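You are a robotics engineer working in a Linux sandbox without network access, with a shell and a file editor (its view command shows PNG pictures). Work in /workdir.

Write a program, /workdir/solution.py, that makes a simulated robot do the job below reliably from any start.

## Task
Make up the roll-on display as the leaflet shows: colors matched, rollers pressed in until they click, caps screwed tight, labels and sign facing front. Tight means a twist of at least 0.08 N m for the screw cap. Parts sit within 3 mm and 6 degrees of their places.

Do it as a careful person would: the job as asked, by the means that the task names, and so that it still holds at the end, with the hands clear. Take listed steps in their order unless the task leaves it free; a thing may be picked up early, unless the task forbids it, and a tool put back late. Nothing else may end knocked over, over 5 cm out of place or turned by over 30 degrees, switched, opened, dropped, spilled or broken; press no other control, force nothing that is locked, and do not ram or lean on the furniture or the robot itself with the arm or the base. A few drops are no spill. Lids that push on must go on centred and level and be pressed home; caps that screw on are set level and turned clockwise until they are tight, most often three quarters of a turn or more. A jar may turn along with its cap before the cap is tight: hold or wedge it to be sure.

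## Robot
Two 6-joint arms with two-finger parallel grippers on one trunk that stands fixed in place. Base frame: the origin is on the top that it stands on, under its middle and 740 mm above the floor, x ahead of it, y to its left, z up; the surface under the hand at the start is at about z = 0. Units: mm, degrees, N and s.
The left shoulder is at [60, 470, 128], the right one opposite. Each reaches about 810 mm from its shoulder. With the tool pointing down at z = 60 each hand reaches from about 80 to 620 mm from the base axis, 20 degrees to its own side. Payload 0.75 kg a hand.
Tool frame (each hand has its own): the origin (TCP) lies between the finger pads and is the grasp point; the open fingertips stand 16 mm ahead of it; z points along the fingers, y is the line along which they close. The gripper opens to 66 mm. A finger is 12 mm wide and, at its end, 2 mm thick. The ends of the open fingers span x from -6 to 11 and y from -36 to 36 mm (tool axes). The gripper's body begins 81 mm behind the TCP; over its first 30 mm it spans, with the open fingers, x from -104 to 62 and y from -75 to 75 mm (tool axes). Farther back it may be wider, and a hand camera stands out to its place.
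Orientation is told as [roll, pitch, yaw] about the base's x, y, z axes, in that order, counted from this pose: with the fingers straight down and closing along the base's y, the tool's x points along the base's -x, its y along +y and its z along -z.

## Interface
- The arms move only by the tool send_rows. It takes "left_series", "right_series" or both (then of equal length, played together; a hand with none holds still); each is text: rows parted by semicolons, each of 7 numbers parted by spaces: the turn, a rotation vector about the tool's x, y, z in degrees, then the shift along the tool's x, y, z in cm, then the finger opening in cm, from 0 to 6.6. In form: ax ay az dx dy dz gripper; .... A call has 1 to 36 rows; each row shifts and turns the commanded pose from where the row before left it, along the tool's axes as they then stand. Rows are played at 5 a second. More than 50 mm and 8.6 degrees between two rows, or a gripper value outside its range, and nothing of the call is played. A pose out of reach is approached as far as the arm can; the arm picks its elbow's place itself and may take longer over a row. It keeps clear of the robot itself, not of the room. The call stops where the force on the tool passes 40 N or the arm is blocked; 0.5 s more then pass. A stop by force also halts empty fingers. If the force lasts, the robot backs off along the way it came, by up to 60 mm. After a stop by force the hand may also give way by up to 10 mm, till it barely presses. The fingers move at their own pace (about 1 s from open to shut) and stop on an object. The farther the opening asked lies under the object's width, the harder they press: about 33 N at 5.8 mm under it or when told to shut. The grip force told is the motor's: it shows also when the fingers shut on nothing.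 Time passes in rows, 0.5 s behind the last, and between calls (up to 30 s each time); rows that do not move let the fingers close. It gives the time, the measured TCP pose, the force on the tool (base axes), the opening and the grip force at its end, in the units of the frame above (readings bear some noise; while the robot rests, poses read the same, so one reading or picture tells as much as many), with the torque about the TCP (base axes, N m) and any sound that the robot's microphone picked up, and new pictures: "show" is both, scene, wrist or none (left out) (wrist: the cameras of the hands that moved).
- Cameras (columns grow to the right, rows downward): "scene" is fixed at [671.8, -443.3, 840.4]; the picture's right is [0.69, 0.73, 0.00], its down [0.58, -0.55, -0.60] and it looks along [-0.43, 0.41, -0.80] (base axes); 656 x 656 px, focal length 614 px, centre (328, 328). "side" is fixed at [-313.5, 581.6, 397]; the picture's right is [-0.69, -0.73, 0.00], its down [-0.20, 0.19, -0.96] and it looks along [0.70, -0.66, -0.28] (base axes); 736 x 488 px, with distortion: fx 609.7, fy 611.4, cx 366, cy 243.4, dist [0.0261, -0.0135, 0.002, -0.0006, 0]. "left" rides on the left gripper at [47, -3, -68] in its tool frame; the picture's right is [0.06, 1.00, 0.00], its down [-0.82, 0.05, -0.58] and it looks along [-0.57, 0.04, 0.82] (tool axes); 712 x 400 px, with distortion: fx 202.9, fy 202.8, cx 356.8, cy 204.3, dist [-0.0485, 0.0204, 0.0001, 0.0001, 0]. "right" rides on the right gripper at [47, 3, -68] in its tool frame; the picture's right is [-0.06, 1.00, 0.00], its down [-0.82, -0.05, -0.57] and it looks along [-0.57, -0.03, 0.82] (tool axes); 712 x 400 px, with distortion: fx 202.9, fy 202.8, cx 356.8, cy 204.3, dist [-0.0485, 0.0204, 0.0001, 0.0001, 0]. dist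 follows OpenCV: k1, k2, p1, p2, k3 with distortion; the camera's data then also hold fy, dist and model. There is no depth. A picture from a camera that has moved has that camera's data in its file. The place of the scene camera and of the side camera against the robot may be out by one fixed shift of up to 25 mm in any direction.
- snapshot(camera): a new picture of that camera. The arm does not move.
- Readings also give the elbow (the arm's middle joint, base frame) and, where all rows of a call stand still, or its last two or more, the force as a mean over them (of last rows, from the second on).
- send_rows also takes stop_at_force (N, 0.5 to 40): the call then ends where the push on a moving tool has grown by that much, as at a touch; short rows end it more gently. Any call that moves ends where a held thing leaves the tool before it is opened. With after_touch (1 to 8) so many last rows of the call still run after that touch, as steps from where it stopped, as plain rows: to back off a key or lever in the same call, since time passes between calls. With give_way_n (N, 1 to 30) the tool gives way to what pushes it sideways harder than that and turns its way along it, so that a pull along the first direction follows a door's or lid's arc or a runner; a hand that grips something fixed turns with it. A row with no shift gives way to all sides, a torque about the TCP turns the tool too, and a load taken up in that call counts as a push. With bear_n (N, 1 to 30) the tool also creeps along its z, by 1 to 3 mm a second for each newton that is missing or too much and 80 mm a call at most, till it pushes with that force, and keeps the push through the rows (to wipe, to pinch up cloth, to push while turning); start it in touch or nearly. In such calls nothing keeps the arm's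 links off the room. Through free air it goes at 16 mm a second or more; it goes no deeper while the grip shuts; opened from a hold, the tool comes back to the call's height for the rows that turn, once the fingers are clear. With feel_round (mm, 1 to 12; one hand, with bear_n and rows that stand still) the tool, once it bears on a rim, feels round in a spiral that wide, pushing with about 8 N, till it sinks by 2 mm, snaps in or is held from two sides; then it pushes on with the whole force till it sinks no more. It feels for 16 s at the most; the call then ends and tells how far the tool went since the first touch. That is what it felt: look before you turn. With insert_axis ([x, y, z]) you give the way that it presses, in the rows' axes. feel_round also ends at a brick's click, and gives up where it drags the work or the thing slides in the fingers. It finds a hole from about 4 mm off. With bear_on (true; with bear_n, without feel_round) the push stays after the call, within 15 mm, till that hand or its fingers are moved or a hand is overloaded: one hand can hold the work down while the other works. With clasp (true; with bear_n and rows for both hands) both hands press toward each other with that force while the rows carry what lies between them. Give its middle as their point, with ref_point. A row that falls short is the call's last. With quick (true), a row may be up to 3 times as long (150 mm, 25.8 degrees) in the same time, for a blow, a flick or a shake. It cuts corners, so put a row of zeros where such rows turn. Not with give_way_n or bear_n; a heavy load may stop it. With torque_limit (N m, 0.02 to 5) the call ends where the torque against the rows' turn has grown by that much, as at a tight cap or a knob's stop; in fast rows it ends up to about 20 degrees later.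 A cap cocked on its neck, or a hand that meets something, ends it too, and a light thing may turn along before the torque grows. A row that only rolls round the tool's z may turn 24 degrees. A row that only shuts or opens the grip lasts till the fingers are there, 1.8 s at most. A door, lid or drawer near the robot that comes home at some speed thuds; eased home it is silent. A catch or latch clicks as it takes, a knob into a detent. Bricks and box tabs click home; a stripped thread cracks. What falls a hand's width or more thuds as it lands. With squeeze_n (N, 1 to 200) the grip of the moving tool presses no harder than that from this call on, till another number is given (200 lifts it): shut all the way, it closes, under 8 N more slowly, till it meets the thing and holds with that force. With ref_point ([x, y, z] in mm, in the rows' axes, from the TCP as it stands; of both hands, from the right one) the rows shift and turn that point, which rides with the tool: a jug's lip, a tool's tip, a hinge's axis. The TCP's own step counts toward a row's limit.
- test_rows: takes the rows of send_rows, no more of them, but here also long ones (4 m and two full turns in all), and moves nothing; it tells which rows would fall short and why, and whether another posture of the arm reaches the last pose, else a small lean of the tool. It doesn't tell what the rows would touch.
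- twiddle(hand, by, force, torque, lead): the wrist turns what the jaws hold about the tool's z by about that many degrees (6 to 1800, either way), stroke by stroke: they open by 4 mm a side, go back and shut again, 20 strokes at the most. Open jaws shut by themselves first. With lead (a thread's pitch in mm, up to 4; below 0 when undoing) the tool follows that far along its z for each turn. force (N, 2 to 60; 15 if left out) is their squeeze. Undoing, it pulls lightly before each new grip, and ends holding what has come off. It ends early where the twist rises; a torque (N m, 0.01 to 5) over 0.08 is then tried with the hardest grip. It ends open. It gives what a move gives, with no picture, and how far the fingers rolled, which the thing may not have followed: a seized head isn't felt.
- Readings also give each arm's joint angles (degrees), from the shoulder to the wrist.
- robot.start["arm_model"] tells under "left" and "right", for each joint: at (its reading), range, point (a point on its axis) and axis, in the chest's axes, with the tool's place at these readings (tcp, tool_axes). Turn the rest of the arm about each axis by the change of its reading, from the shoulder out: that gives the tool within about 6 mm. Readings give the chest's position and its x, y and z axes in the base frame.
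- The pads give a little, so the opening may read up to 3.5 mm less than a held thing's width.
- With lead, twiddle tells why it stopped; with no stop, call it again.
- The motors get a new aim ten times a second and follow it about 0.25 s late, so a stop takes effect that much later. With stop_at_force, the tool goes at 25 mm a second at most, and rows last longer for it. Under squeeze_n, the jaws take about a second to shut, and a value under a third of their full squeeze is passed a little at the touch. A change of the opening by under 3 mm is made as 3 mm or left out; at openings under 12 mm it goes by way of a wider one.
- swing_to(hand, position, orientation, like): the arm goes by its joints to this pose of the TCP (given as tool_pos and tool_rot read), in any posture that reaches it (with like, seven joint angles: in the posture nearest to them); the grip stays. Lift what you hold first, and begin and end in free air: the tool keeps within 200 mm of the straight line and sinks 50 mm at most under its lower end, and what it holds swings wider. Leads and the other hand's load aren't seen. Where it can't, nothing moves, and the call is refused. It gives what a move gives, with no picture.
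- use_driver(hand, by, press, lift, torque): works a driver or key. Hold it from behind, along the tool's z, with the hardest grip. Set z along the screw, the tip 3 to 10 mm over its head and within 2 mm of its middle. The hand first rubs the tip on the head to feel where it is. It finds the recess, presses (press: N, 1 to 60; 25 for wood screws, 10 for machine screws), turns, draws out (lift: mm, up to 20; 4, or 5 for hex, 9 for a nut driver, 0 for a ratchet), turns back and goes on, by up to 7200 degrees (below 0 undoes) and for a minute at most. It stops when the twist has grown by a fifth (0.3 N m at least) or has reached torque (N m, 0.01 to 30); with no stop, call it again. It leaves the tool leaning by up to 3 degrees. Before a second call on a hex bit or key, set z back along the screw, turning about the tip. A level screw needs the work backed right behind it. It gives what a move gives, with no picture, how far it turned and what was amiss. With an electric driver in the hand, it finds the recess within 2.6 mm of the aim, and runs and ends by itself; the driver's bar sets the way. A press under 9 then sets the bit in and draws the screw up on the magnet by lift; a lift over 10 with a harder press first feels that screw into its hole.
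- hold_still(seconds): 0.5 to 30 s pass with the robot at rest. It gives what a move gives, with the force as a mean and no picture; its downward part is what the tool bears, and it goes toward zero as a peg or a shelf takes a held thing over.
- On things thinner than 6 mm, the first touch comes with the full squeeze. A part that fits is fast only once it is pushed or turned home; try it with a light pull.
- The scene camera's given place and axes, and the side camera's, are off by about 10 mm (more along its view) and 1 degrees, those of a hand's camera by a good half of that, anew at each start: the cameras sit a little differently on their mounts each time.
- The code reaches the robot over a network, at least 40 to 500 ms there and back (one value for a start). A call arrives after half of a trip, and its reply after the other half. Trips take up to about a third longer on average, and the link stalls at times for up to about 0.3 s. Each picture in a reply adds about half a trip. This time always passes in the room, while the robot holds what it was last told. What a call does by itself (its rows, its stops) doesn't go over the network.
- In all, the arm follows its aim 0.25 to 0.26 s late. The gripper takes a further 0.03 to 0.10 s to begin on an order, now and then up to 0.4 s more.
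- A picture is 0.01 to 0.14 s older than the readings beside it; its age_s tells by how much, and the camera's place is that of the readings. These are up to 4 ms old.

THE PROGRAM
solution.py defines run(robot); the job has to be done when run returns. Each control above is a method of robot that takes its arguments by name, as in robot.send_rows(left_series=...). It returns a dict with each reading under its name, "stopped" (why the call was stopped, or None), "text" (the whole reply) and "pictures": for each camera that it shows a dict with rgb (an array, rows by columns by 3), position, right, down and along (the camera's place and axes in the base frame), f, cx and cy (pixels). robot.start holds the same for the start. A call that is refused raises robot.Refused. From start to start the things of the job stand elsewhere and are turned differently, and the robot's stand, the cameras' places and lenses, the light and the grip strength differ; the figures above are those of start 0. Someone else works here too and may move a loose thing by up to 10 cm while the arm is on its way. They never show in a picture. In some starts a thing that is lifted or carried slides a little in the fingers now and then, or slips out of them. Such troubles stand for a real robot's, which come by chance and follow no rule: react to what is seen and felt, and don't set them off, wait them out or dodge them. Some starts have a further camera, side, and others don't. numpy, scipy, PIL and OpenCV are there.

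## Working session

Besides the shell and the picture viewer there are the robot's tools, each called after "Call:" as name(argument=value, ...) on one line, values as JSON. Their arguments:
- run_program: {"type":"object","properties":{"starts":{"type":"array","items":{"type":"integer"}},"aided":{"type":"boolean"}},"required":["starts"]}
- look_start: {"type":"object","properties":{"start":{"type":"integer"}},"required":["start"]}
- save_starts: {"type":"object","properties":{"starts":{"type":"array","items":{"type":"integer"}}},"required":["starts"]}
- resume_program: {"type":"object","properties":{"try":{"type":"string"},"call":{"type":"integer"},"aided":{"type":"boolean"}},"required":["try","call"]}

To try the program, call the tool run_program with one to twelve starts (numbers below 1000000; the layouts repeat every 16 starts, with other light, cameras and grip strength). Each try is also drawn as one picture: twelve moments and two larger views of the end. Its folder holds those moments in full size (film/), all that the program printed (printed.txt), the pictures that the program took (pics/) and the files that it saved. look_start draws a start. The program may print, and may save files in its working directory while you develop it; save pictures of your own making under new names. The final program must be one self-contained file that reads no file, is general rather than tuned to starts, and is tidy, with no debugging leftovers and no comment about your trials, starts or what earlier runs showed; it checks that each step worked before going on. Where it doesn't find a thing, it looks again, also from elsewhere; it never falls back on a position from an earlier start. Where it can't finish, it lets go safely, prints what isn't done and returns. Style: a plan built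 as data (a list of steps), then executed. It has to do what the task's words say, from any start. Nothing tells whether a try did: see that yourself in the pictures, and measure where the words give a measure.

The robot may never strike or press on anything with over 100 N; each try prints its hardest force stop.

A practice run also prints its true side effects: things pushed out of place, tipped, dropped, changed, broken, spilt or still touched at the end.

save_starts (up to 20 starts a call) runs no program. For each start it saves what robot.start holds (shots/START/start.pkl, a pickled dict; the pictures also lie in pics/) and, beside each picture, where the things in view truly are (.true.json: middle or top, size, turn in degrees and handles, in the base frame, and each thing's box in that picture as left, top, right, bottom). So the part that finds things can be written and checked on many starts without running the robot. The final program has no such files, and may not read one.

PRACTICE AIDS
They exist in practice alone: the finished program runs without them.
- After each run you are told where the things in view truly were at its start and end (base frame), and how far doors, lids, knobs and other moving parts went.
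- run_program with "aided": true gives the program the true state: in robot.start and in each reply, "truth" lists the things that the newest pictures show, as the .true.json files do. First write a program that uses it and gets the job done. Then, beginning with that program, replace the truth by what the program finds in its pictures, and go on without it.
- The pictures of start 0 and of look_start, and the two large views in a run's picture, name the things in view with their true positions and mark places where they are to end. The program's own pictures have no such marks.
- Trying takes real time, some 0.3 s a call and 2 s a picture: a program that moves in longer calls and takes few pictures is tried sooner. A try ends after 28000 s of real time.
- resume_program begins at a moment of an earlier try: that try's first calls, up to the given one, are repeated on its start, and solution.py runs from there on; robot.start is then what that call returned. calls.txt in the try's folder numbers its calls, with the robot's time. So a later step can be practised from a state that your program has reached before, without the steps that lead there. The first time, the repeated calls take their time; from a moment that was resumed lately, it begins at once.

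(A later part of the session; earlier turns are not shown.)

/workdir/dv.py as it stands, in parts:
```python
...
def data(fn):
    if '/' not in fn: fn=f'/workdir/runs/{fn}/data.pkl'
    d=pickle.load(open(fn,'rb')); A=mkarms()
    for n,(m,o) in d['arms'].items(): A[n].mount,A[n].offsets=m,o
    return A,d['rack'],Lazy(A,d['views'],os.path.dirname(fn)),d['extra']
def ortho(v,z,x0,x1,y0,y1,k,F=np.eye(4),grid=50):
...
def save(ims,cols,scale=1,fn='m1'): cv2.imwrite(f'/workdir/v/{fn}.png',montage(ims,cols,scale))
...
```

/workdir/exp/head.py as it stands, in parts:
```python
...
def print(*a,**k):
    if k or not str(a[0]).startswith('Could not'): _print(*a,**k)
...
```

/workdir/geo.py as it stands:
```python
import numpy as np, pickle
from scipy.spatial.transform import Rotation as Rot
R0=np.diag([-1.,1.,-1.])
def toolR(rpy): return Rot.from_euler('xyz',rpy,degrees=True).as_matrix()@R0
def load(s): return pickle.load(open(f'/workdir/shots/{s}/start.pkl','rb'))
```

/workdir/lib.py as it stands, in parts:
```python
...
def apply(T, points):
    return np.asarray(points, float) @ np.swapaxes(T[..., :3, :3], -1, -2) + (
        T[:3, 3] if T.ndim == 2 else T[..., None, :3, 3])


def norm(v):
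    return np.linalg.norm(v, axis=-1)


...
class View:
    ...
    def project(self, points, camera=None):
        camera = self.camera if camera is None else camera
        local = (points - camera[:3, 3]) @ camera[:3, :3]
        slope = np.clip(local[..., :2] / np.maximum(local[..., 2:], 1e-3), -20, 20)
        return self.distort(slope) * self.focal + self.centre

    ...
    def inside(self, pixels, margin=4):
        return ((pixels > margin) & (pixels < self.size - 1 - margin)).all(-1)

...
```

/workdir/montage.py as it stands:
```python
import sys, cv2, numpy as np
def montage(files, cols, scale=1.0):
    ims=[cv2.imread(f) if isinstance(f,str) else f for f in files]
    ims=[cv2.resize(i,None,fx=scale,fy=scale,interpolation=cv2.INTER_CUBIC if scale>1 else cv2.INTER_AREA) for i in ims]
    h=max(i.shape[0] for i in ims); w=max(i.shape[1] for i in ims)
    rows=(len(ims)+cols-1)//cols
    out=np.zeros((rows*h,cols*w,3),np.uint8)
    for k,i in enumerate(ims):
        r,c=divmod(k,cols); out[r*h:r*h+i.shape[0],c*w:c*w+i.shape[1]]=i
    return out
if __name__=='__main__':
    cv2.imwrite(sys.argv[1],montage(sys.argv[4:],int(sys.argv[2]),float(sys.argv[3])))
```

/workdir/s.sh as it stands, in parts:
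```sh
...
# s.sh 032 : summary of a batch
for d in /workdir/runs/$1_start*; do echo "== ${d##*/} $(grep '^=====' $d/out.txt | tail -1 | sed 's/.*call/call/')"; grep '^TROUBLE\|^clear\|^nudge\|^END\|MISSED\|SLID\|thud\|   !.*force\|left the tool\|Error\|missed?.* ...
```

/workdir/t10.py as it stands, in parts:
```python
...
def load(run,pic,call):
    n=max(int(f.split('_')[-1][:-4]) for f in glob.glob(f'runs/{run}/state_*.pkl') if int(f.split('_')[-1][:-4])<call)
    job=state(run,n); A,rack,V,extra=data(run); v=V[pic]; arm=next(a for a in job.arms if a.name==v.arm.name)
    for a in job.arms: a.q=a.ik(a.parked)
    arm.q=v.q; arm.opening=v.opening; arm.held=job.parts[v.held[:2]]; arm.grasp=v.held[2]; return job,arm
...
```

```bash
cd /workdir && grep -n 'STRIP' src/*.py | cut -c1-170; cat dv.py | head -40; sed -n '460,472p;586,602p;695,712p' runs/040_start47/out.txt | sed 's/np.float64//g; s/array//g; s/np\.//g; s/  */ /g' | cut -c1-150; grep -n 'lemon plug' runs/040_start47/out.txt | head -3 | cut -c1-150
```

```text
src/20_view.py:182:PATCH_X, SLOT_X, STRIP_X = -27.0, 44.3, -126.0
src/20_view.py:183:POCKET_FLOOR, POCKET_HALF, SLOT_FLOOR, STRIP_TOP = 8.0, 16.0, 8.0, 12.0
src/20_view.py:184:FLOORS = (0.0, POCKET_FLOOR, STRIP_TOP, RACK_TOP)
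src/60_scene.py:85:                          (np.abs(x - STRIP_X) < 20) & (np.abs(y) < 153)], [POCKET_FLOOR, RACK_TOP, STRIP_TOP], 0.0)
src/60_scene.py:109:                ((STRIP_X - 21, -155, 0), (STRIP_X + 21, 155, STRIP_TOP))]
import json,glob,pickle,os
from lib import *
from montage import montage
import geo
np.set_printoptions(precision=2,suppress=True,linewidth=200)
class _R: start=geo.load(0)
def mkarms(): return {n:Arm(_R,n) for n in('left','right')}
def pics(run,cal=None):
    A=mkarms(); out=[]
    for f in sorted(glob.glob(f'/workdir/runs/{run}/pics/*.json'),key=lambda f:int(os.path.basename(f).split('_')[0])):
        n=f.split('_')[-1][:-5]
        if n not in A: continue
        c=json.load(open(f)); c['rgb']=cv2.imread(f[:-5]+'.png')[...,::-1]; a=A[n]
        u,_,v=np.linalg.svd(np.stack([c['right'],c['down'],c['along']],1))
        a.q=joint_angles(a.shoulder,pose(u@v,c['position'])@inv(a.nominal_mount))
        if cal: p=np.array(cal[n],float); a.mount=a.nominal_mount@exp6(np.r_[p[:3]*DEG,p[3:6]]); a.offsets=p[6:]*DEG
        v=View(a,c); v.tag=os.path.basename(f)[:-5]; out.append(v)
    return A,out
class Lazy:
    def __init__(s,A,raw,folder): s.A,s.raw,s.folder=A,raw,folder
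    def get(s,i):
        if s.raw: return s.raw[i]
        c=pickle.load(open(f'{s.folder}/v{i}.pkl','rb')); c['rgb']=cv2.imdecode(c['rgb'],1); return c
    def __getitem__(s,i):
        if isinstance(i,slice): return [s[k] for k in range(i.start or 0,i.stop)]
        c=s.get(i); a=s.A[c['arm']]; a.q=c['q']; a.opening=c['opening']; v=View(a,c); v.tag=c['tag']; v.held=c.get('held'); return v
def data(fn):
    if '/' not in fn: fn=f'/workdir/runs/{fn}/data.pkl'
    d=pickle.load(open(fn,'rb')); A=mkarms()
    for n,(m,o) in d['arms'].items(): A[n].mount,A[n].offsets=m,o
    return A,d['rack'],Lazy(A,d['views'],os.path.dirname(fn)),d['extra']
def ortho(v,z,x0,x1,y0,y1,k,F=np.eye(4),grid=50):
    xs=np.arange(x1,x0,-1/k); ys=np.arange(y1,y0,-1/k)
    P=apply(F,np.stack([*np.meshgrid(xs,ys,indexing='ij'),np.full((len(xs),len(ys)),z)],-1))
    im=np.ascontiguousarray(cv2.remap(v.rgb,v.project(P).astype(np.float32),None,cv2.INTER_CUBIC)[...,::-1])
    if grid:
        for x in np.arange(np.ceil(x0/grid)*grid,x1,grid):
            r=int(round((x1-x)*k)); im[min(r,len(im)-1),::4]=(255,255,0); cv2.putText(im,f'{x:g}',(0,r),0,.35,(0,255,255))
        for y in np.arange(np.ceil(y0/grid)*grid,y1,grid):
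            c=int(round((y1-y)*k)); im[::4,min(c,im.shape[1]-1)]=(255,255,0); cv2.putText(im,f'{y:g}',(c,10),0,.35,(0,255,255))
gap orange plug [ 0.4 -0.1 -0. -0. 0. 0.1] bottle [ 0. -0.3 -0. 2.4 0.1 -1.4] elev 32
===== press in the orange roller call 496 wall 738
 pic 113 call 498
locate lemon plug 1 [((0.78), ([ 217.1, -150. , 19.5]), True_), ((0.77), ([ 217. , -149.9, 19.7]), True_)]
 pic 114 call 500
locate lemon plug 2 [((0.57), ([ 218.7, -152.1, 17. ]), False_), ((0.55), ([ 216. , -149.6, 19.1]), True_)]
plan lemon plug right direct 3.37 grip 11 tilts [1, 0] [344.4 -61.4 75. ]
 pic 115 call 504
 refit lemon plug 21 0.33
TROUBLE press in the lemon roller | the lemon plug has left its place
 pic 116 call 509
 pic 117 call 511
find lemon plug 0.79 (([ 218.4, -159.2, 19.9]), True_)
===== press in the juniper roller call 631 wall 889
 pic 143 call 633
locate lemon plug 1 [((0.85), ([ 217.3, -158.8, 19.3]), True_), ((0.85), ([ 217.1, -158.4, 20.8]), True_)]
end 1.29
plan lemon plug right direct 6.63 grip 44 tilts [-4, 90] [344.4 -61.4 75. ]
 pic 144 call 636
 refit lemon plug 46 0.87
 hover end 1.8
 hover [-0. 0. 0.6] [ 0.9 1.5 -2.7]
 pic 145 call 638
 refit lemon plug 43 0.87
 hover [ 0. -0. -0.2] [ 0. -0.9 -4.9]
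 RELIEF [-4.5 -8.8 30.5]
 at [-0.2 0.6 0.2] [1.4 1.2 7.9] 31.71033192229835
 shut 0.0 25.8
TROUBLE press in the lemon roller | the grip on the lemon plug is not right
 pic 146 call 652
TROUBLE press in the lemon roller | the grip on the lemon plug is not right
 pic 166 call 759
locate lemon plug 1 [((0.86), ([ 213.5, -161.9, 20.6]), True_), ((0.86), ([ 213.5, -161.9, 20.7]), True_)]
end 0.79
 pic 167 call 762
end 1.97
plan lemon plug right direct 8.77 grip 20 tilts [-4, 90] [344.4 -61.4 75. ]
 pic 168 call 766
 refit lemon plug 51 0.85
 hover end 1.4
 hover [-0. -0. -0.1] [-1.4 1.9 -3.9]
 pic 169 call 768
 refit lemon plug 55 0.88
 hover [-0. -0. -0.7] [ 0.1 -0.6 -5.1]
 at [-0.2 0.1 -0.1] [0.6 0.1 0.3] 21.49980883607998
 shut 17.7 33.2
 pic 170 call 775
 held [(0.9), (0.79)] 34
39:find lemon plug 0.58 (array([ 218.6, -150.4,   18.9]), np.False_)
463:locate lemon plug 1 [(np.float64(0.78), array([ 217.1, -150. ,   19.5]), np.True_), (np.float64(0.77), array([ 217. , -149.9,   19.7]), np.True_)]
465:locate lemon plug 2 [(np.float64(0.57), array([ 218.7, -152.1,   17. ]), np.False_), (np.float64(0.55), array([ 216. , -149.6,   19.1]), np.True_)
```

```bash
cd /workdir && grep -n '^def \|^class \|^[A-Z_, ]* =' src/30_parts.py | cut -c1-150; awk '/^def resting/,/^def end_evidence/' src/30_parts.py | head -170
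```

```text
5:class Turned:
62:class Bottle:
90:SHAPES = {'bottle': Bottle(),
93:OUTLINES = dict(SHAPES, head=Turned(SHAPES['plug'].stack[1:], 27, ball=7))  # what shows of a plug in a neck
94:NECK = Turned(((10, 64, 76),), 76)
95:PLUGGED_NECK = Turned(((10, 64, 76), (9.4, 76, 77.5), (8.72, 77.5, 87.75)), 94, ball=7)
96:SEATS = {'plug': 67.0, 'cap': 64.0}  # heights on the bottle when they are home
99:def resting(kind, x, y, heading, lying, floor=0.0):
109:def middle_of(kind, T):
113:def is_lying(T):
117:def turned_round(kind, T):
123:def overlap(view, kind, color, T):
148:def clearer(view, kind, color, T):
154:def agreement(views, kind, color, T):
164:EDGE_BIAS = .18  # pixels by which a colored outline shows too far in
167:def measure_outline(view, kind, color, T, reach):
189:ON_TABLE = np.array([.4 * DEG, .4 * DEG, 25 * DEG, 15, 15, .4])
190:CLOSE_UP = np.array([.2 * DEG, .2 * DEG, 25 * DEG, 15, 15, .8])
191:IN_HAND = np.array([.4 * DEG, .8 * DEG, .4 * DEG, 2, .3, .35])  # z along the line of sight
192:SLIPPED = np.array([.8 * DEG, 6 * DEG, .8 * DEG, 6, .3, 6])
193:IN_RACK = np.array([.1 * DEG, .1 * DEG, .5 * DEG, 2.5, 2.5, 1])
196:def fit_pose(views, measure, T, frame, spread, reaches=(5, 2.5, 1.2, 1)):
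221:def fit_part(views, kind, color, T, spread=ON_TABLE, frame=None, reaches=(5, 2.5, 1.2, 1)):
229:def best_views(views, kind, color, T, count):
234:def color_blobs(view, color):
240:def open_views(views, kind, T, ground):
248:def guess_poses(views, kind, color, ground, allowed):
257:                T = resting(kind, *place[:2], np.arctan2(*(place - view.eye)[1::-1]), lying, floor)
268:def fit_headings(views, kind, color, place, lying, floor, spread, count):
276:def search_part(views, kind, color, ground, allowed, close=False):
299:def logo_shares(aligned, color):
318:def foot_evidence(view, kind, color, T):
323:        T = fit_part([view], kind, color, T, CLOSE_UP)[0]
342:def end_evidence(aligned, kind, color):
def resting(kind, x, y, heading, lying, floor=0.0):
    """Pose of a part that stands, or lies with its top toward the heading, centred over (x, y)."""
    shape = SHAPES[kind]
    if not lying:
        return standing(x, y, heading, floor)
    dip = 4 * DEG if kind == 'plug' else 0
    return (standing(x, y, heading, floor + shape.radius - 4 * np.sin(dip)) @ spin(Y, np.pi / 2 + dip)
            @ shift(z=-shape.height / 2))


def middle_of(kind, T):
    return apply(T, Z * OUTLINES[kind].height / 2)


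def is_lying(T):
    return abs(T[2, 2]) < .6


def turned_round(kind, T):
    """The pose of a part with the ends of its colored body swapped."""
    middle = pose(place=apply(T, Z * SHAPES[kind].colored_middle))
    return middle @ spin(Z if is_lying(T) else X, np.pi) @ inv(middle) @ T


def overlap(view, kind, color, T):
    """How well a pose matches the color in a view (0 to 1), and the pixels that say so."""
    local = apply(inv(T), view.eye)
    if (T[:3, 3] - view.eye) @ view.camera[:3, 2] < 25:
        return 0, 0
    faces = [view.project(apply(T, face)) for face in OUTLINES[kind].faces(local)]
    if not faces:
        return 0, 0
    pixels = np.vstack(faces)
    margin = 2 + .15 * np.ptp(pixels, axis=0).min()
    (x0, y0), (x1, y1) = np.int32(np.clip([pixels.min(0) - margin, pixels.max(0) + margin + 1], 0, view.size))
    if x1 <= x0 or y1 <= y0:
        return 0, 0
    classes = view.classes[y0:y1, x0:x1]
    drawn = np.zeros(classes.shape, np.uint8)
    layers = [(1, face) for face in faces] + [
        (mark, view.project(apply(T, face)))
        for mark, group in ((0, OUTLINES[kind].covers(local)), (2, OUTLINES[kind].unsure(local))) for face in group]
    for mark, face in layers:
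        inset = face.mean(0) + (face - face.mean(0)) * (1 - .45 / max(norm(face - face.mean(0)).mean(), 1))
        cv2.fillConvexPoly(drawn, cv2.convexHull(np.int32(np.clip(inset - (x0, y0), -9999, 9999) * 16)), mark, shift=4)
    drawn, seen = (drawn == 1) & (classes != HIDDEN), (classes == color) & (drawn != 2)
    return (drawn & seen).sum() / max((drawn | seen).sum(), 1), drawn.sum()


def clearer(view, kind, color, T):
    """The view, or its copy with the color told by hue alone if that shows a part more fully."""
    other = view.by_hue(color)
    return other if overlap(other, kind, color, T)[0] > overlap(view, kind, color, T)[0] + .08 else view


def agreement(views, kind, color, T):
    """Overlap in the better views; a part may be hidden behind another one in the rest."""
    scores = np.array([overlap(view, kind, color, T) for view in views], float).reshape(-1, 2)
    scores = scores[scores[:, 1] >= 25]
    if not len(scores):
        return 0.0
    weights = np.sqrt(scores[:, 1]) * (.15 + scores[:, 0])
    return weights @ scores[:, 0] / (weights.sum() + 1.5)


EDGE_BIAS = .18  # pixels by which a colored outline shows too far in


def measure_outline(view, kind, color, T, reach):
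    """Where the part's colored outline is found in a view, within reach mm of the pose."""
    points, along, outward = OUTLINES[kind].outline(apply(inv(T), view.eye))
    if len(points):
        camera = inv(T) @ view.camera
        pixels, normals, width = view.normals(points, along, outward, camera)
        span = int(np.clip(reach * np.median(width), 2, 30)) + 3
        steps = np.arange(-span, span + 1.0)
        own = view.classes_at(pixels[:, None] + normals[:, None] * steps[:, None]) == color
        sums = np.cumsum(np.pad(own, ((0, 0), (1, 0))), 1)
        drop = 2 * sums[:, 3:-3] - sums[:, :-6] - sums[:, 6:]
        offsets = steps[3:-2] - .5
        best = (drop - .9 * np.abs(offsets) / span).argmax(1)
        found, strength = view.find_edges(pixels + normals * offsets[best][:, None], normals, 2.5)
        good = ((drop[np.arange(len(best)), best] >= 2) & (strength > 2) & view.inside(found)
                & (view.classes_at(found + 2 * normals) != HIDDEN)
                & np.any([view.classes_at(found - depth * normals) == color for depth in (2, 3)], 0))
        return points[good], (found + EDGE_BIAS * normals)[good], normals[good]
    return points, np.zeros((0, 2)), np.zeros((0, 2))


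# How far a pose may be off: turns about x, y, z, then shifts along them.
ON_TABLE = np.array([.4 * DEG, .4 * DEG, 25 * DEG, 15, 15, .4])
CLOSE_UP = np.array([.2 * DEG, .2 * DEG, 25 * DEG, 15, 15, .8])
IN_HAND = np.array([.4 * DEG, .8 * DEG, .4 * DEG, 2, .3, .35])  # z along the line of sight
SLIPPED = np.array([.8 * DEG, 6 * DEG, .8 * DEG, 6, .3, 6])
IN_RACK = np.array([.1 * DEG, .1 * DEG, .5 * DEG, 2.5, 2.5, 1])


def fit_pose(views, measure, T, frame, spread, reaches=(5, 2.5, 1.2, 1)):
    """Move a pose about a frame, within a spread, till its edges lie on those that are measured.

    All edges may show a little too far out or in. Gives the pose and the number of edge points
    that agree with it.
    """
    def moved(v):
        return frame @ exp6(v) @ inv(frame) @ T

    change, count, spread = np.zeros(7), 0, np.r_[spread, .25]
    for reach in reaches:
        seen = [(view, *measure(view, moved(change), reach)) for view in views]
        if sum(len(s[1]) for s in seen) < 8:
            return T, 0

        def misfit(v):
            now = moved(v)
            return np.concatenate([(dot(view.project(apply(now, points)) - found, normals) + v[6]) / .6
                                   for view, points, found, normals in seen] + [np.repeat(v / spread / 3, 9)])

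        change, errors, _ = solve(misfit, change, np.r_[POSE_SCALE, 1], 1, 2)
        count = (np.abs(errors[:-63]) < 2).sum()
    return moved(change), count


def fit_part(views, kind, color, T, spread=ON_TABLE, frame=None, reaches=(5, 2.5, 1.2, 1)):
    if frame is None:
        frame = pose(place=middle_of(kind, T))
        spread = spread * [1, 1, 1 if kind == 'bottle' or is_lying(T) else .004, 1, 1, 1]
    return fit_pose(views, lambda view, now, reach: measure_outline(view, kind, color, now, reach),
                    T, frame, spread, reaches)


def best_views(views, kind, color, T, count):
    scores = [np.prod(np.power(overlap(view, kind, color, T), (1, .5))) for view in views]
    return [views[i] for i in np.argsort(scores)[::-1][:count] if scores[i] > 0]


def color_blobs(view, color):
    mask = cv2.morphologyEx(np.uint8(view.classes == color), cv2.MORPH_CLOSE, np.ones((3, 3), np.uint8))
    _, _, stats, middles = cv2.connectedComponentsWithStats(mask)
    return [(middle, area) for middle, area in zip(middles[1:], stats[1:, 4]) if area >= 20]


def open_views(views, kind, T, ground):
    """The views in which the ground doesn't hide a part."""
    point = apply(T, Z * (SHAPES[kind].colored_middle + 8 * (not is_lying(T))))
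    eyes = np.array([view.eye for view in views])
    rays = point + unit(eyes - point)[:, None] * np.arange(3, 60, 3.0)[:, None]
    return [view for view, free in zip(views, (ground(rays) < rays[..., 2]).all(1)) if free]


def guess_poses(views, kind, color, ground, allowed):
    """Rough poses at rest (score, pose, lying, floor) for the blobs of a color, the best first."""
    shape, guesses = SHAPES[kind], []
    for view in views:
        for (pixel, area), lying, floor in itertools.product(color_blobs(view, color), (False, True), FLOORS):
            place = view.on_plane(pixel, floor + (shape.radius if lying else shape.colored_middle))
            if kind == 'bottle':
                place += unit((place - view.eye) * [1, 1, 0]) * (-8 if lying else 12)
            if norm(place - view.eye) < 560 and ground(place) == floor and allowed(place):
                T = resting(kind, *place[:2], np.arctan2(*(place - view.eye)[1::-1]), lying, floor)
                score, pixels = overlap(view, kind, color, T)
                if score > .15 and .3 < area / pixels < 2.5:
                    guesses.append((np.sqrt(area) * score, T, lying, floor))
    rough = []
    for _, T, lying, floor in sorted(guesses, key=lambda g: -g[0]):
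        if not any(lying == way and norm(T[:3, 3] - other[:3, 3]) < 9 for _, other, way, _ in rough):
            rough.append((agreement(open_views(views, kind, T, ground), kind, color, T), T, lying, floor))
    return sorted(rough, key=lambda g: -g[0])


def fit_headings(views, kind, color, place, lying, floor, spread, count):
```

```bash
cd /workdir && sed -n 268,297p src/30_parts.py; sed -n 40,70p dv.py; cat > t16.py <<'E'
from dv import *
A,rack,V,ex=data('040_start47')
ims=[]
for i in (113,114,143,144,145,167):
    v=V[i]; p=v.project(np.array([[220.,-158,12]]))[0].astype(int)
    im=cv2.copyMakeBorder(v.rgb[...,::-1].copy(),80,80,80,80,0)[p[1]+20:p[1]+140,p[0]+10:p[0]+150]
    ims.append(cv2.resize(im,None,fx=3,fy=3,interpolation=cv2.INTER_CUBIC))
cv2.imwrite('v/m1.png',np.vstack([np.hstack(ims[:3]),np.hstack(ims[3:])]))
E
python3 t16.py
```

```text
def fit_headings(views, kind, color, place, lying, floor, spread, count):
    """Poses at rest near a place, fitted from some of the most likely headings."""
    headings = np.arange(0, 360 if lying else 90 if kind == 'bottle' else 1, 22.5) * DEG
    options = sorted((resting(kind, *place[:2], heading, lying, floor) for heading in headings),
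                     key=lambda option: -agreement(views, kind, color, option))
    return [fit_part(views, kind, color, option, spread)[0] for option in options[:count]]


def search_part(views, kind, color, ground, allowed, close=False):
    """Poses at rest that match the views, as (score, pose), the best first.

    ground(points) is the height of what a part would rest on; allowed(place) limits the search.
    """
    found, tried = [], []
    for rough, T, lying, floor in guess_poses(views, kind, color, ground, allowed):
        place = middle_of(kind, T)
        if len(tried) > 7 or rough < .12:
            break
        repeats = sum(way == lying and norm(place - other) < 25 for other, way in tried)
        if repeats > 1:
            continue
        tried.append((place, lying))
        shown = open_views(views, kind, T, ground)
        likelihood = .12 * (floor == POCKET_FLOOR) - .1 * (lying and kind == 'bottle')
        for option in fit_headings(best_views(shown, kind, color, T, 4), kind, color, place, lying, floor,
                                   CLOSE_UP if close else ON_TABLE, 12 if close and not repeats else 3 if lying else 1):
            if abs(middle_of(kind, option)[2] - place[2]) < 7 and allowed(middle_of(kind, option)):
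                found.append((agreement(shown, kind, color, option) + likelihood, option))
    return sorted(found, key=lambda f: -f[0])

            c=int(round((y1-y)*k)); im[::4,min(c,im.shape[1]-1)]=(255,255,0); cv2.putText(im,f'{y:g}',(c,10),0,.35,(0,255,255))
    return im
def save(ims,cols,scale=1,fn='m1'): cv2.imwrite(f'/workdir/v/{fn}.png',montage(ims,cols,scale))
CAL0=dict(left=[-.36,0,.14,.36,-.98,-.07,-.19,-.01,.3,1.09,-.73,.92],right=[-.2,-.13,-.1,1.92,-1.16,3.45,-.15,-.1,.2,.9,-1.17,1.75])
DATA=['011_start9']+[f'012_start{s}' for s in (1,3,4,5,12,13,14)]
def truth(s):
    T={}
    for f in glob.glob(f'/workdir/shots/{s%16}/pics/*.true.json')+glob.glob(f'/workdir/shots/{s%16+16}/pics/*.true.json'):
        for t in json.load(open(f))['things']: T[(t['name'],round(t['centre'][0]/8),round(t['centre'][1]/8))]=t
    out=[]
    for t in T.values():
        if not any(o['name']==t['name'] and norm(np.subtract(o['centre'],t['centre']))<10 for o in out): out.append(t)
    return out
def draw(v,kind,T,im,col=(0,255,0),k=1):
    pts=SHAPES[kind].outline(apply(inv(T),v.eye))[0] if kind in SHAPES else box_outline(SIGN_BOX,apply(inv(T),v.eye))[0]
    for p in v.project(apply(T,pts)): cv2.circle(im,tuple(np.int32((p+.5)*k-.5)),0 if k<2 else 1,col,-1)
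def show(run,idx,cols=2,k=1,crop=None,parts=()):
    A,rack,V,extra=data(f'runs/{run}/data.pkl'); ims=[]
    for i in idx:
        v=V[i]; im=np.ascontiguousarray(cv2.resize(np.ascontiguousarray(v.rgb[...,::-1]),None,fx=k,fy=k,interpolation=cv2.INTER_CUBIC)); h=v.held
        if h: draw(v,h[0],v.tool@h[2],im,k=k)
        for p in parts: draw(v,p[0],extra[p],im,(255,255,0),k)
        if crop: im=im[int(crop[2]*k):int(crop[3]*k),int(crop[0]*k):int(crop[1]*k)].copy()
        im=np.array(im,np.uint8,order='C'); cv2.putText(im,f'{i} c{v.tag} o{v.opening}',(3,14),0,.5,(0,255,255)); ims.append(im)
    save(ims,cols); return A,rack,V,extra
def state(run,n=None):
    fs=sorted(glob.glob(f'/workdir/runs/{run}/state_*.pkl'),key=lambda f:int(f.split('_')[-1][:-4]))
    d=pickle.load(open(fs[n] if n is not None and n<len(fs) else fs[-1] if n is None else f'/workdir/runs/{run}/state_{n}.pkl','rb')); job=Job(_R); job.__dict__.update(d['job'])
    for p,x in zip(job.everything(),d['parts']): p.__dict__.update(x)
    for a,x in zip(job.arms,d['arms']): a.__dict__.update(x); a.held=None
    return job
```

View /workdir/v/m1.png

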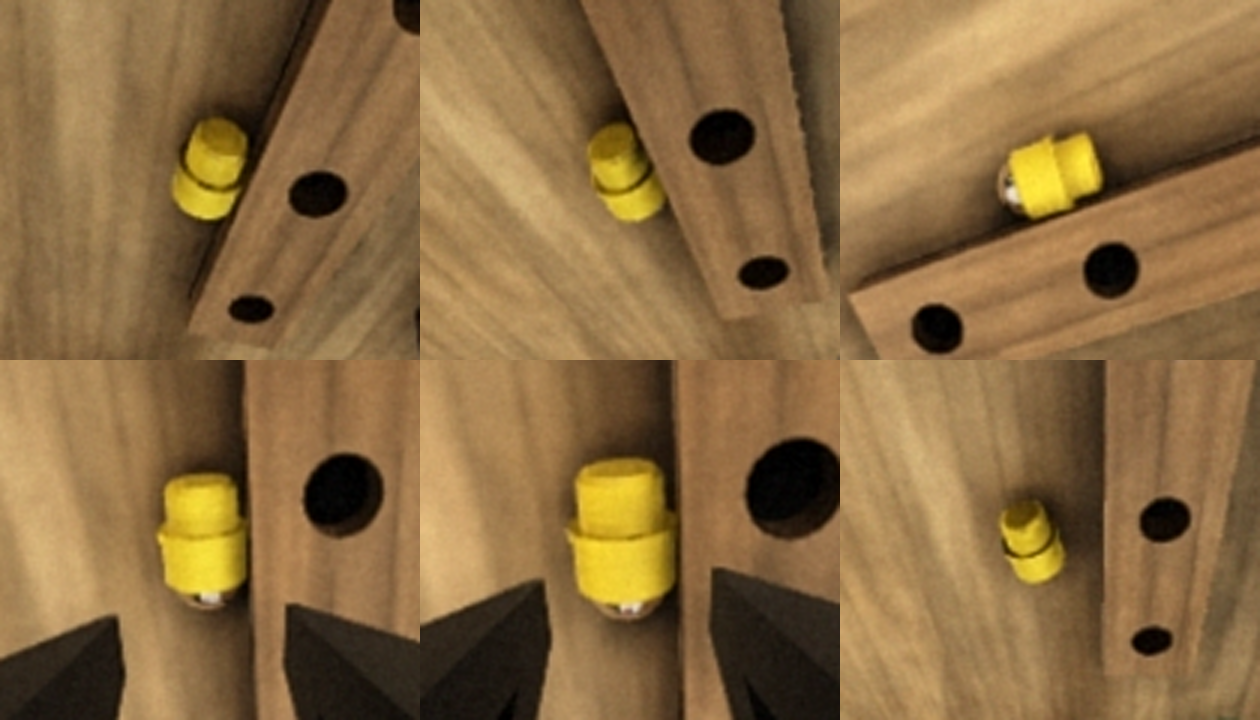

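```bash
cd /workdir && cat > t16.py <<'E'
from dv import *
import sys
ims=[]
for run in sorted(glob.glob('runs/040_start*')):
    A,rack,V,ex=data(run+'/data.pkl')
    best=None
    for i in range(12,30):
        v=V[i]; c=apply(rack,[[-115,0,12]])[0]
        pts=v.project(apply(rack,[[-115,-160,12],[-115,160,12],[-60,0,12],[-170,0,12]]))
        if v.inside(pts).all():
            d=norm(v.eye-c)+ .5*norm((v.eye-c)[:2])
            if best is None or d<best[0]: best=(d,i)
    v=V[best[1] if best else 4]
    im=ortho(v,12,-200,-20,-210,210,1,rack,0)
    for x in (-146,-106): im[int(-20-x),::4]=(255,255,0)
    for y in (-153,153): im[::4,int(210-y)]=(255,255,0)
    cv2.putText(im,run[-7:]+f' {rack[0,3]:.0f},{rack[1,3]:.0f}',(3,14),0,.5,(0,255,255))
    ims.append(im)
save(ims,3)
E
timeout 500 python3 t16.py
```

```text
(no output)
```

View /workdir/v/m1.png

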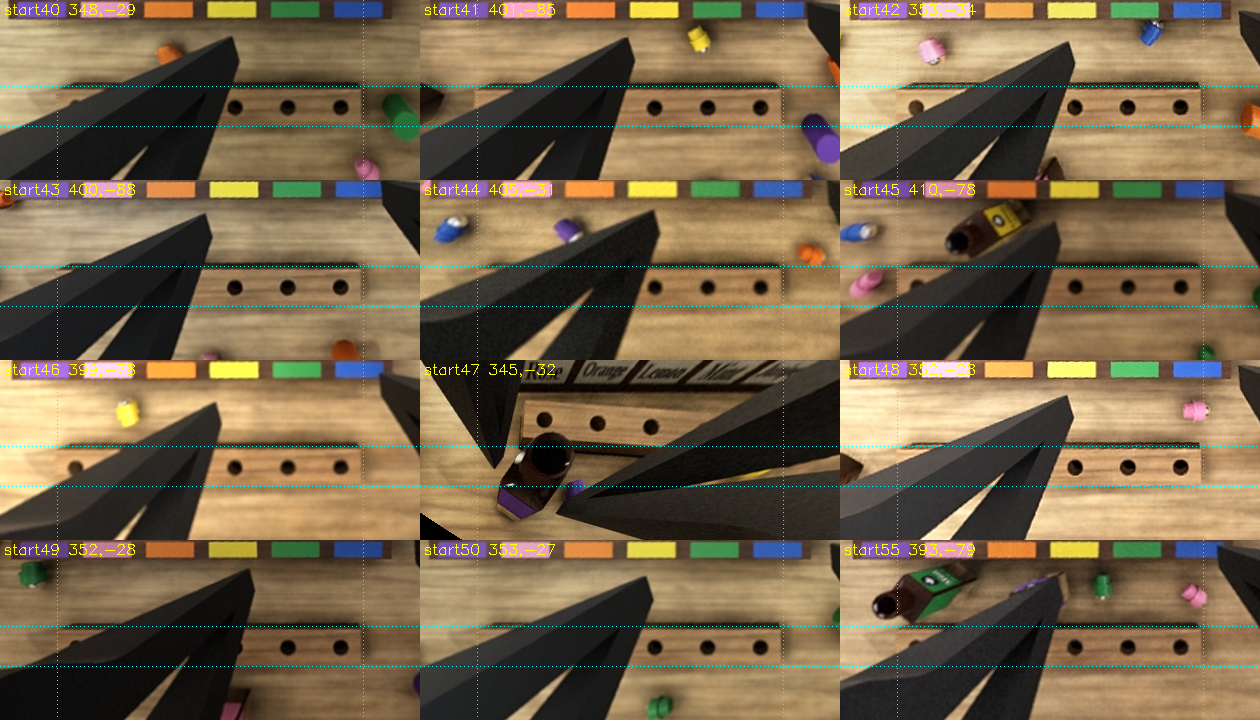

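```bash
cd /workdir && ls runs/040_start47/film | head -20; ls shots | tr '\n' ' '; python3 - <<'E'
import json,glob
names={}
for f in glob.glob('/workdir/shots/*/pics/*.true.json'):
    for t in json.load(open(f))['things']: names.setdefault(t['name'],[]).append((f.split('/')[3],t['centre'],t.get('yaw'),t.get('size')))
for n,v in names.items(): print(n,len(v),v[0])
E
```

```text
00_0s.png
01_45s.png
02_101s.png
03_198s.png
04_324s.png
05_505s.png
06_820s.png
07_1013s.png
08_1248s.png
09_1544s.png
10_1904s.png
11_2315s.png
0 1 10 1000 11 12 13 14 15 16 17 18 19 2 20 21 22 23 24 25 26 27 28 29 3 30 31 4 41 5 54321 57 6 7 8 9 lavender oil bottle 144 ('3', [137.0, 1.0, 38.0], 15.0, [30.0, 30.0, 76.0])
rose oil bottle 144 ('3', [483.0, 165.0, 38.0], -24.0, [30.0, 30.0, 76.0])
orange oil bottle 144 ('3', [428.0, 215.0, 38.0], -106.0, [30.0, 30.0, 76.0])
lemon oil bottle 144 ('3', [493.0, 96.0, 38.0], -73.0, [30.0, 30.0, 76.0])
mint oil bottle 144 ('3', [139.0, 137.0, 38.0], -99.0, [30.0, 30.0, 76.0])
juniper oil bottle 144 ('3', [95.0, 229.0, 38.0], -100.0, [30.0, 30.0, 76.0])
wooden sign 144 ('3', [451.0, -341.0, 76.0], -94.0, [110.0, 6.0, 140.0])
roller plug 720 ('3', [162.0, -76.0, 9.0], -64.0, [19.0, 19.0, 27.0])
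screw cap 576 ('3', [327.0, -303.0, 17.0], -91.0, [27.0, 27.0, 34.0])
```

View /workdir/runs/040_start47/film.png

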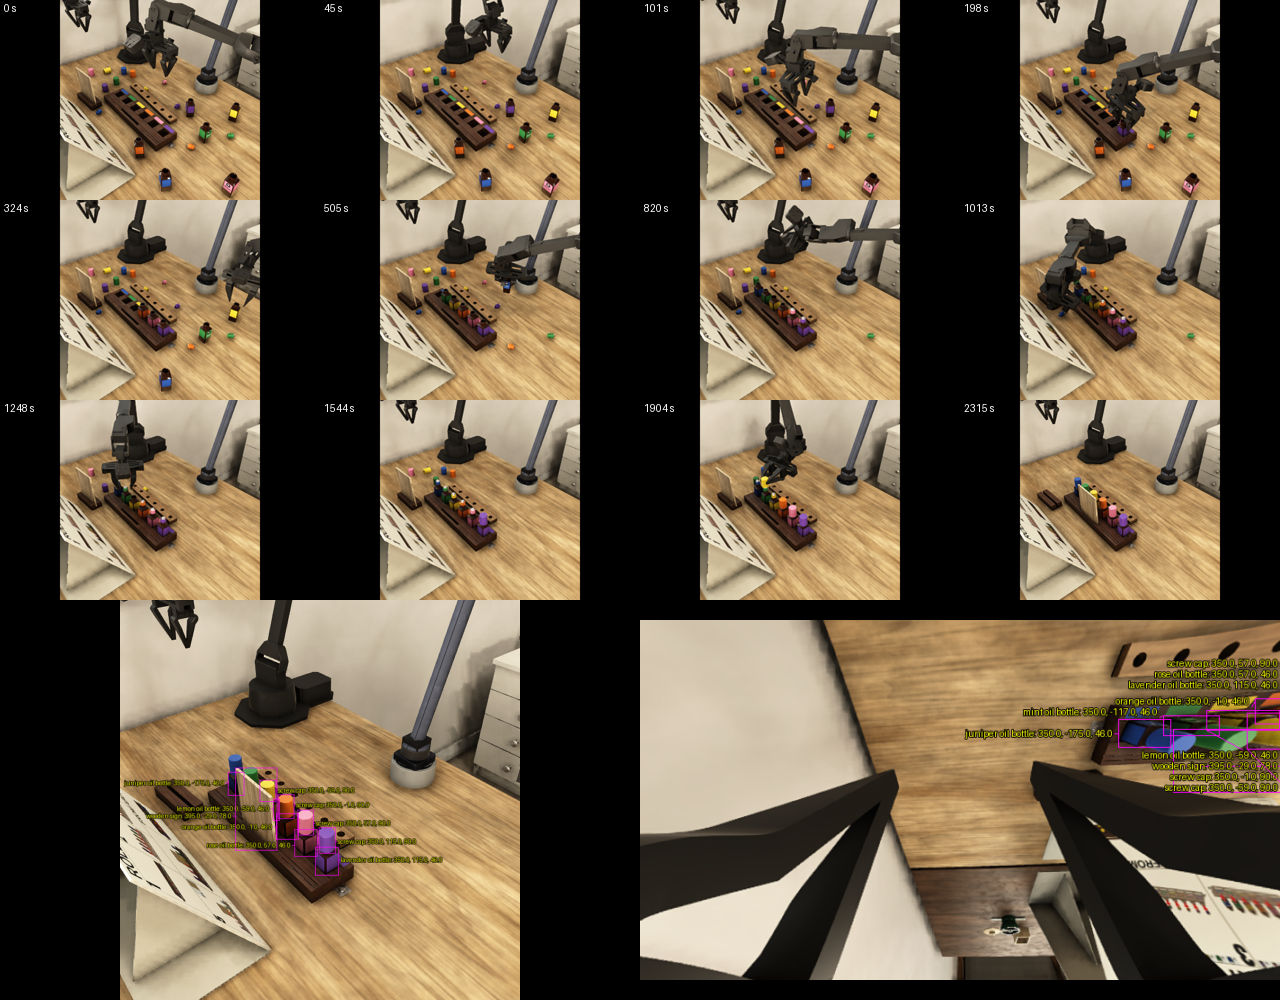

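```bash
cd /workdir && sed -n 1,100p src/35_fixtures.py; grep -n 'def \|^class ' src/20_view.py; awk '/def brightness_of|def colors_of|def classes_of|def sample|def on_plane|def inside/{k=8} k>0{print; k--}' src/20_view.py
```

```text
# ---------------------------------------------------------------------------- sign, holder and leaflet

SIGN_BOX = np.array([(-3, -55, 0), (3, 55, 140.0)])
HOLDER_BOX = np.array([(-24, -60, 0), (24, 60, 24.0)])
SIGN_LOGO, LOGO_RADIUS, SIGN_FOOT = np.array([-3, 0, 123.0]), 12.5, 6.0
SIGN_AT_REST = np.array([.5 * DEG, 2 * DEG, 4 * DEG, 6, 6, 1.5])
SIGN_EDGE_ON = np.array([.02 * DEG, 1 * DEG, 1 * DEG, 1.5, .02, .02])
SIGN_FACE_ON = np.array([5 * DEG, .02 * DEG, .02 * DEG, .02, 5, 5])
SIGN_IN_HAND = np.array([.3 * DEG, .01 * DEG, .3 * DEG, .01, .3, .01])
LEAFLET_LEAN, LEAFLET_HALF, LEAFLET_LENGTH = 25 * DEG, 210.0, 300.0


def class_share(views, points, wanted, farthest=520):
    """For each point, the share of the views that show it in a class."""
    classes = np.array([np.where(norm(points - view.eye) < farthest, view.classes_of(points), HIDDEN)
                        for view in views])
    return (classes == wanted).sum(0) / ((classes != HIDDEN).sum(0) + .5)


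def box_outline(box, eye, spacing=4.0):
    """Points of a box's outline as seen from the eye, with its direction and outward."""
    edges, axes = [], np.eye(3)
    for a, (i, j) in itertools.product(range(3), itertools.product((0, 1), repeat=2)):
        b, c = (a + 1) % 3, (a + 2) % 3
        shown = [(eye[k] - box[side, k]) * (2 * side - 1) > 0 for k, side in ((b, i), (c, j))]
        if shown[0] != shown[1]:
            start, end = (axes[a] * box[k, a] + axes[b] * box[i, b] + axes[c] * box[j, c] for k in (0, 1))
            outward = unit(np.cross(axes[a], start - eye))
            edges.append((start, end, int(norm(end - start) / spacing) + 1,
                          outward * np.sign(outward @ (start - box.mean(0)))))
    return edge_points(edges)


def measure_steps(view, T, edges, reach, dark=True):
    """Edges found within reach mm: of a dark thing on lighter ground, or of a light plate."""
    points, along, outward = edges
    if not len(points):
        return points, np.zeros((0, 2)), np.zeros((0, 2))
    pixels, normals, width = view.normals(points, along, outward, inv(T) @ view.camera)
    found, strength = view.find_edges(pixels, normals, np.clip(reach * np.median(width), 2, 25), int(dark))
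    inner, outer = found - 2.5 * normals, found + 2.5 * normals
    good = (view.colors_at(inner).max(1) < .55 * view.colors_at(outer).max(1) if dark
            else view.classes_at(inner) == OTHER)
    good &= (view.classes_at(outer) != HIDDEN) & (view.classes_of(apply(T, points)) != HIDDEN) & (strength > 9)
    return points[good], found[good], normals[good]


def measure_silhouette(view, shape, T, reach):
    return measure_steps(view, T, shape.outline(apply(inv(T), view.eye)), reach)


def joined(*measures):
    return [np.vstack(column) for column in zip(*measures)]


def measure_holder(view, T, reach):
    eye = apply(inv(T), view.eye)
    near_half = HOLDER_BOX.copy()
    near_half[int(eye[0] < 0), 0] = 4 * np.sign(eye[0])
    return measure_steps(view, T, box_outline(near_half, eye), reach)


def measure_sign(view, T, reach):
    eye = apply(inv(T), view.eye)
    outline, ring = box_outline(SIGN_BOX, eye), Turned.ring(40)[:, [2, 0, 1]]
    if unit(eye - SIGN_LOGO)[0] > -.3:
        return measure_steps(view, T, outline, min(reach, 4), False)
    outline[0][outline[0][:, 2] > SIGN_BOX[1, 2] - .1, 0] = SIGN_BOX[0, 0]  # the lit top edge may blend with the ground
    return joined(measure_steps(view, T, outline, min(reach, 4), False),
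                  measure_steps(view, T, (SIGN_LOGO + LOGO_RADIUS * ring, np.cross(X, ring), ring), reach))


def logo_contrast(views, T):
    """Near 1 where the views show the sign's dark logo on its light front."""
    ring = Turned.ring(20)[:, [2, 0, 1]]
    facing = [view for view in views if unit(apply(inv(T), view.eye) - SIGN_LOGO)[0] < -.3]
    scores = [0.0]
    for view in facing:
        inner, outer = (view.classes_of(apply(T, SIGN_LOGO + r * ring)) for r in (10, 15))
        scores.append((inner == DARK).mean() + (outer == OTHER).mean() - 1)
    return max(scores)


def sign_lean(view, T):
    """How far a sign leans in its slot, from a view of its light top edge over the dark rack."""
    leans = np.arange(-5, 5.1, .25) * DEG
    strips = level_grid(np.array([-5.5, -1.5, 1.5, 5.5]), np.linspace(-45, 45, 19), SIGN_BOX[1, 2]).reshape(-1, 3)
    light = view.colors_at(view.project(apply(T @ spin(Y, leans), strips))).reshape(len(leans), 4, -1).mean(2)
    return leans[(light @ [-1, 1, 1, -1]).argmax()]


def search_sign(views, T):
    """The sign's pose near T if the views show its front there, else None."""
    starts = sorted((T @ shift(x, y) for x in (0, -10, 10) for y in (0, -8, 8)), key=lambda s: -logo_contrast(views, s))
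    fits = [fit_pose(views, measure_sign, start, start, SIGN_AT_REST, (8, 4, 2, 1.2)) for start in starts[:3]]
    seen = max(fits, key=lambda fit: fit[1])[0]
    return seen if logo_contrast(views, seen) > .6 else None

19:def channels(rgb):
25:def color_classes(rgb):
46:class View:
49:    def __init__(self, arm, picture):
59:    def update(self):
66:    def hide(self, corners, color=None):
73:    def recolored(self, mask, color):
78:    def by_hue(self, color):
84:    def shaded(self, point, color):
90:    def distort(self, m):
98:    def project(self, points, camera=None):
104:    def rays(self, pixels):
111:    def on_plane(self, pixels, height):
115:    def finger_mask(self):
124:    def inside(self, pixels, margin=4):
127:    def sample(self, image, pixels, method=cv2.INTER_LINEAR):
132:    def colors_at(self, pixels):
135:    def classes_at(self, pixels):
138:    def classes_of(self, points):
142:    def normals(self, points, along, outward, camera=None):
149:    def find_edges(self, pixels, normals, reach, sign=None):
170:def edge_points(edges):
188:def rack_edges():
192:    def rectangle(middle, a, b, counts, kind, facing=None):
214:def finger_edges(opening):
223:def measure_fingers(view, reach):
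233:def measure_rack(view, camera, reach):
241:    def brown(c):
256:def spot_rack(view):
283:def camera_from_rack(view, camera, reaches):
299:def fit_mount(arm, views):
310:def calibrate(arms, rack, sightings, finger_views):
315:    def misfit(v):
    def on_plane(self, pixels, height):
        rays = self.rays(pixels)
        return self.eye + rays * ((height - self.eye[2]) / np.minimum(rays[..., 2:], -1e-3))

    def finger_mask(self):
        mask = np.zeros(self.rgb.shape[:2], np.uint8)
        for outline, side in itertools.product(FINGER_OUTLINES, (1, -1)):
            points = (np.array(outline) + Y * self.opening / 2) * [1, side, 1]
    def inside(self, pixels, margin=4):
        return ((pixels > margin) & (pixels < self.size - 1 - margin)).all(-1)

    def sample(self, image, pixels, method=cv2.INTER_LINEAR):
        grid = np.float32(pixels).reshape(len(pixels), -1, 2)
        values = cv2.remap(image, grid, None, method, borderMode=cv2.BORDER_REPLICATE)
        return values.reshape(pixels.shape[:-1] + image.shape[2:])

    def colors_at(self, pixels):
        return self.sample(self.rgb, pixels).astype(float)

    def classes_of(self, points):
        ahead = (points - self.eye) @ self.camera[:3, 2] > 20
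        return np.where(ahead, self.classes_at(self.project(points)), HIDDEN)

    def normals(self, points, along, outward, camera=None):
        """Pixels of edge points, their outward normals, and how wide a mm outward shows."""
        pixels = self.project(points, camera)
        normals = unit(self.project(points + along, camera) - pixels)[:, ::-1] * [-1, 1]
```

```bash
cd /workdir && sed -n 100,134p src/35_fixtures.py; sed -n 1,72p src/20_view.py; sed -n 178,186p src/20_view.py; ls runs | grep -c start; ls -d runs/03[3-8]* | tr '\n' ' ' | sed 's/runs\///g'; df -h /workdir | tail -1
```

```text
def find_holder(views, free):
    """Pose of the sign's holder, its front toward the views; None if it isn't seen.

    free(points) tells where it may stand.
    """
    cell, xs, ys = 4.0, np.arange(0, 680, 4.0), np.arange(-620, 620, 4.0)
    grid = level_grid(xs, ys, HOLDER_BOX[1, 2])
    dark = np.float32(class_share(views, grid, DARK))
    offsets, options = level_grid(*[np.arange(-22, 23) * cell] * 2, 0), []
    for yaw in np.arange(-90, 90, 6) * DEG:
        across, along = np.abs(offsets @ rot(Z * yaw)).transpose(2, 0, 1)[:2]
        inner = (across < 10) & (along < 58)
        outer = (across < 50) & (along < 84) & ((across > 36) | (along > 68))
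        match = cv2.filter2D(dark, -1, np.float32(inner / inner.sum() - outer / outer.sum())) * free(grid)
        options.append((match.max(), standing(*grid.reshape(-1, 3)[match.argmax(), :2], yaw)))
    match, T = max(options, key=lambda option: option[0])
    near = sorted((view for view in views if view.classes_of(T[None, :3, 3] + 24 * Z)[0] == DARK),
                  key=lambda view: norm(view.eye - T[:3, 3]))[:5]
    if match < .4 or not near:
        return None
    behind = np.mean([apply(inv(T), view.eye)[0] for view in near]) > 0
    T = T @ spin(Z, np.pi * behind) @ shift(x=14)
    return fit_pose(near, measure_holder, T, T, ON_TABLE * [1, 1, 1, 1, 1, 4], (10, 5, 2, 1.5))[0]


def find_leaflet(views, rack):
    """Frame in the middle of the leaflet's lower edge; None if it isn't seen."""
    xs, ys = np.arange(RACK_BACK + 6, 330, 2.0), np.arange(-460, 460, 4.0)
    pale = np.float32(class_share(views, apply(rack, level_grid(xs, ys, 0)), PALE))
    behind = cv2.blur(pale, (int(2 * LEAFLET_HALF / 4), 9), anchor=(-1, 0), borderType=cv2.BORDER_CONSTANT)
    step = behind[9:] - behind[:-9]
    i, j = np.unravel_index(step.argmax(), step.shape)
    return rack @ shift(xs[i + 9], ys[j]) if step.max() > .25 else None

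# ---------------------------------------------------------------------------- pictures

COLORS = ('lavender', 'rose', 'orange', 'lemon', 'mint', 'juniper')
DARK, PALE, OTHER, HIDDEN = 6, 7, -1, -2
LINEAR = (255 * (np.arange(256) / 255) ** 2.2).astype(np.float32)
HUES = (((237, 293, .1, 40),),  # for each color: from, to, least saturation, least value
        ((280, 355, .04, 40), (355, 372, .3, 110)),
        ((6, 34, .66, 40), (8, 24, .4, 150)),
        ((35, 65, .6, 40), (44, 70, .38, 120)),
        ((85, 175, .12, 40),),
        ((198, 242, .2, 40),))
FINGER_OUTLINES = (
    [(8.4, 0, 16.6), (8.4, 2.3, 16.6), (-1.6, 0, 16.6), (19, 24, -36), (-29, 7.5, -60), (0, 24, -58)],
    [(31, 6.5, -45), (31, 22, -45), (32, 7, -56), (32, 24, -56), (-29, 7.5, -60), (19, 24, -36),
     (-29, 9, -85), (28, 24, -80)])


def channels(rgb):
    """Red, green, blue, hue, saturation and value of a slightly smoothed picture."""
    image = cv2.GaussianBlur(np.float32(rgb), (3, 3), .6)
    return *cv2.split(image), *cv2.split(cv2.cvtColor(image, cv2.COLOR_RGB2HSV))


def color_classes(rgb):
    """For each pixel an index into COLORS, or DARK, PALE or OTHER, judged against the wood."""
    red, green, blue, hue, saturation, value = channels(rgb)
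    chroma = saturation * value
    wood = (hue > 22) & (hue < 50) & (value > 110) & (chroma > 35) & (chroma < 115) & (saturation > .27)
    wood_chroma, wood_value = (np.median(chroma[wood]), np.median(value[wood])) if wood.sum() > 3000 else (75, 165)
    warm = chroma > np.minimum(.62 * value + 9, wood_chroma + 32)
    golden = 24 + value / 17 + np.maximum(value - 200, 0) / 10  # the hue that parts orange from lemon
    yellow = np.where(hue > 42, warm | ((green - blue > 72) & (red < green + 12)), chroma > .72 * value + 9)
    pink = (hue - 295) % 360 < np.select([value > 100, value > 70], [69, 62], 55)
    washed_out = (value > 190) & (hue > 295) & (hue < 340)
    return np.select([(hue > 245) & (hue <= 295) & (chroma > 10 + .12 * value),
                      pink & (chroma > np.where(washed_out, 22, 15 + value / 11)),
                      (hue > 8) & (hue <= golden) & warm & (value > np.where(saturation > .86, 68, 85)),
                      (hue > golden) & (hue < 72) & yellow & (value > 60),
                      (hue > 85) & (hue < 170) & (chroma > 10 + .1 * value),
                      (hue > 200) & (hue <= 245) & (chroma > 12 + .2 * value),
                      value < .45 * wood_value,
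                      saturation < .6 * wood_chroma / wood_value], range(8), OTHER).astype(np.int8)


class View:
    """A hand camera's picture, with the joint readings and the finger opening at its time."""

    def __init__(self, arm, picture):
        self.arm, self.q, self.opening = arm, arm.q.copy(), arm.opening
        self.rgb = np.ascontiguousarray(picture['rgb'], np.uint8)
        self.size = np.array(self.rgb.shape[1::-1])
        self.focal = np.array([picture['f'], picture.get('fy', picture['f'])])
        self.centre = np.array([picture['cx'], picture['cy']]) - .5
        self.distortion = np.array(picture.get('dist', np.zeros(5)), float)
        self.linear, self.raw_classes = LINEAR[self.rgb], color_classes(self.rgb)
        self.update()

    def update(self):
        """Place the camera by the arm's calibration as it is now."""
        self.tool = self.arm.fk(self.q)
        self.camera = self.tool @ self.arm.mount
        self.eye = self.camera[:3, 3]
        self.classes = np.where(self.finger_mask(), HIDDEN, self.raw_classes).astype(np.int16)

    def hide(self, corners, color=None):
        """Count everything, or one color, as unseen within the outline of some points."""
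        if ((corners - self.eye) @ self.camera[:3, 2]).min() > 15:
            mask = np.zeros(self.classes.shape, np.uint8)
            cv2.fillConvexPoly(mask, cv2.convexHull(np.int32(np.clip(self.project(corners), -3000, 3000))), 1)
            self.classes[(mask > 0) & ((self.classes == color) | (color is None))] = HIDDEN


# The rack's frame: on the table under the middle of the row of pockets, x to the rear.
RACK_TOP, RACK_FRONT, RACK_BACK, RACK_HALF = 30.0, -36.3, 58.0, 176.0
POCKET_Y = (2.5 - np.arange(6)) * 58.0
PATCH_X, SLOT_X, STRIP_X = -27.0, 44.3, -126.0
POCKET_FLOOR, POCKET_HALF, SLOT_FLOOR, STRIP_TOP = 8.0, 16.0, 8.0, 12.0
FLOORS = (0.0, POCKET_FLOOR, STRIP_TOP, RACK_TOP)
HOLE, NAME, BODY = 10, 11, 12

110
033_start1 033_start10 033_start11 033_start12 033_start13 033_start14 033_start15 033_start4 033_start5 033_start6 033_start7 033_start9 034_start10 034_start13 034_start6 034_start8 035_start14 035_start2 035_start5 036_start14 036_start5 037_start16 037_start17 037_start18 037_start19 037_start20 037_start21 037_start22 037_start23 037_start24 037_start29 037_start30 037_start31 038_start25 038_start26 038_start27 038_start28 038_start32 038_start33 038_start34 038_start35 038_start36 038_start37 038_start38 038_start39 /dev/vda        252G   17G   65G  21% /
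```

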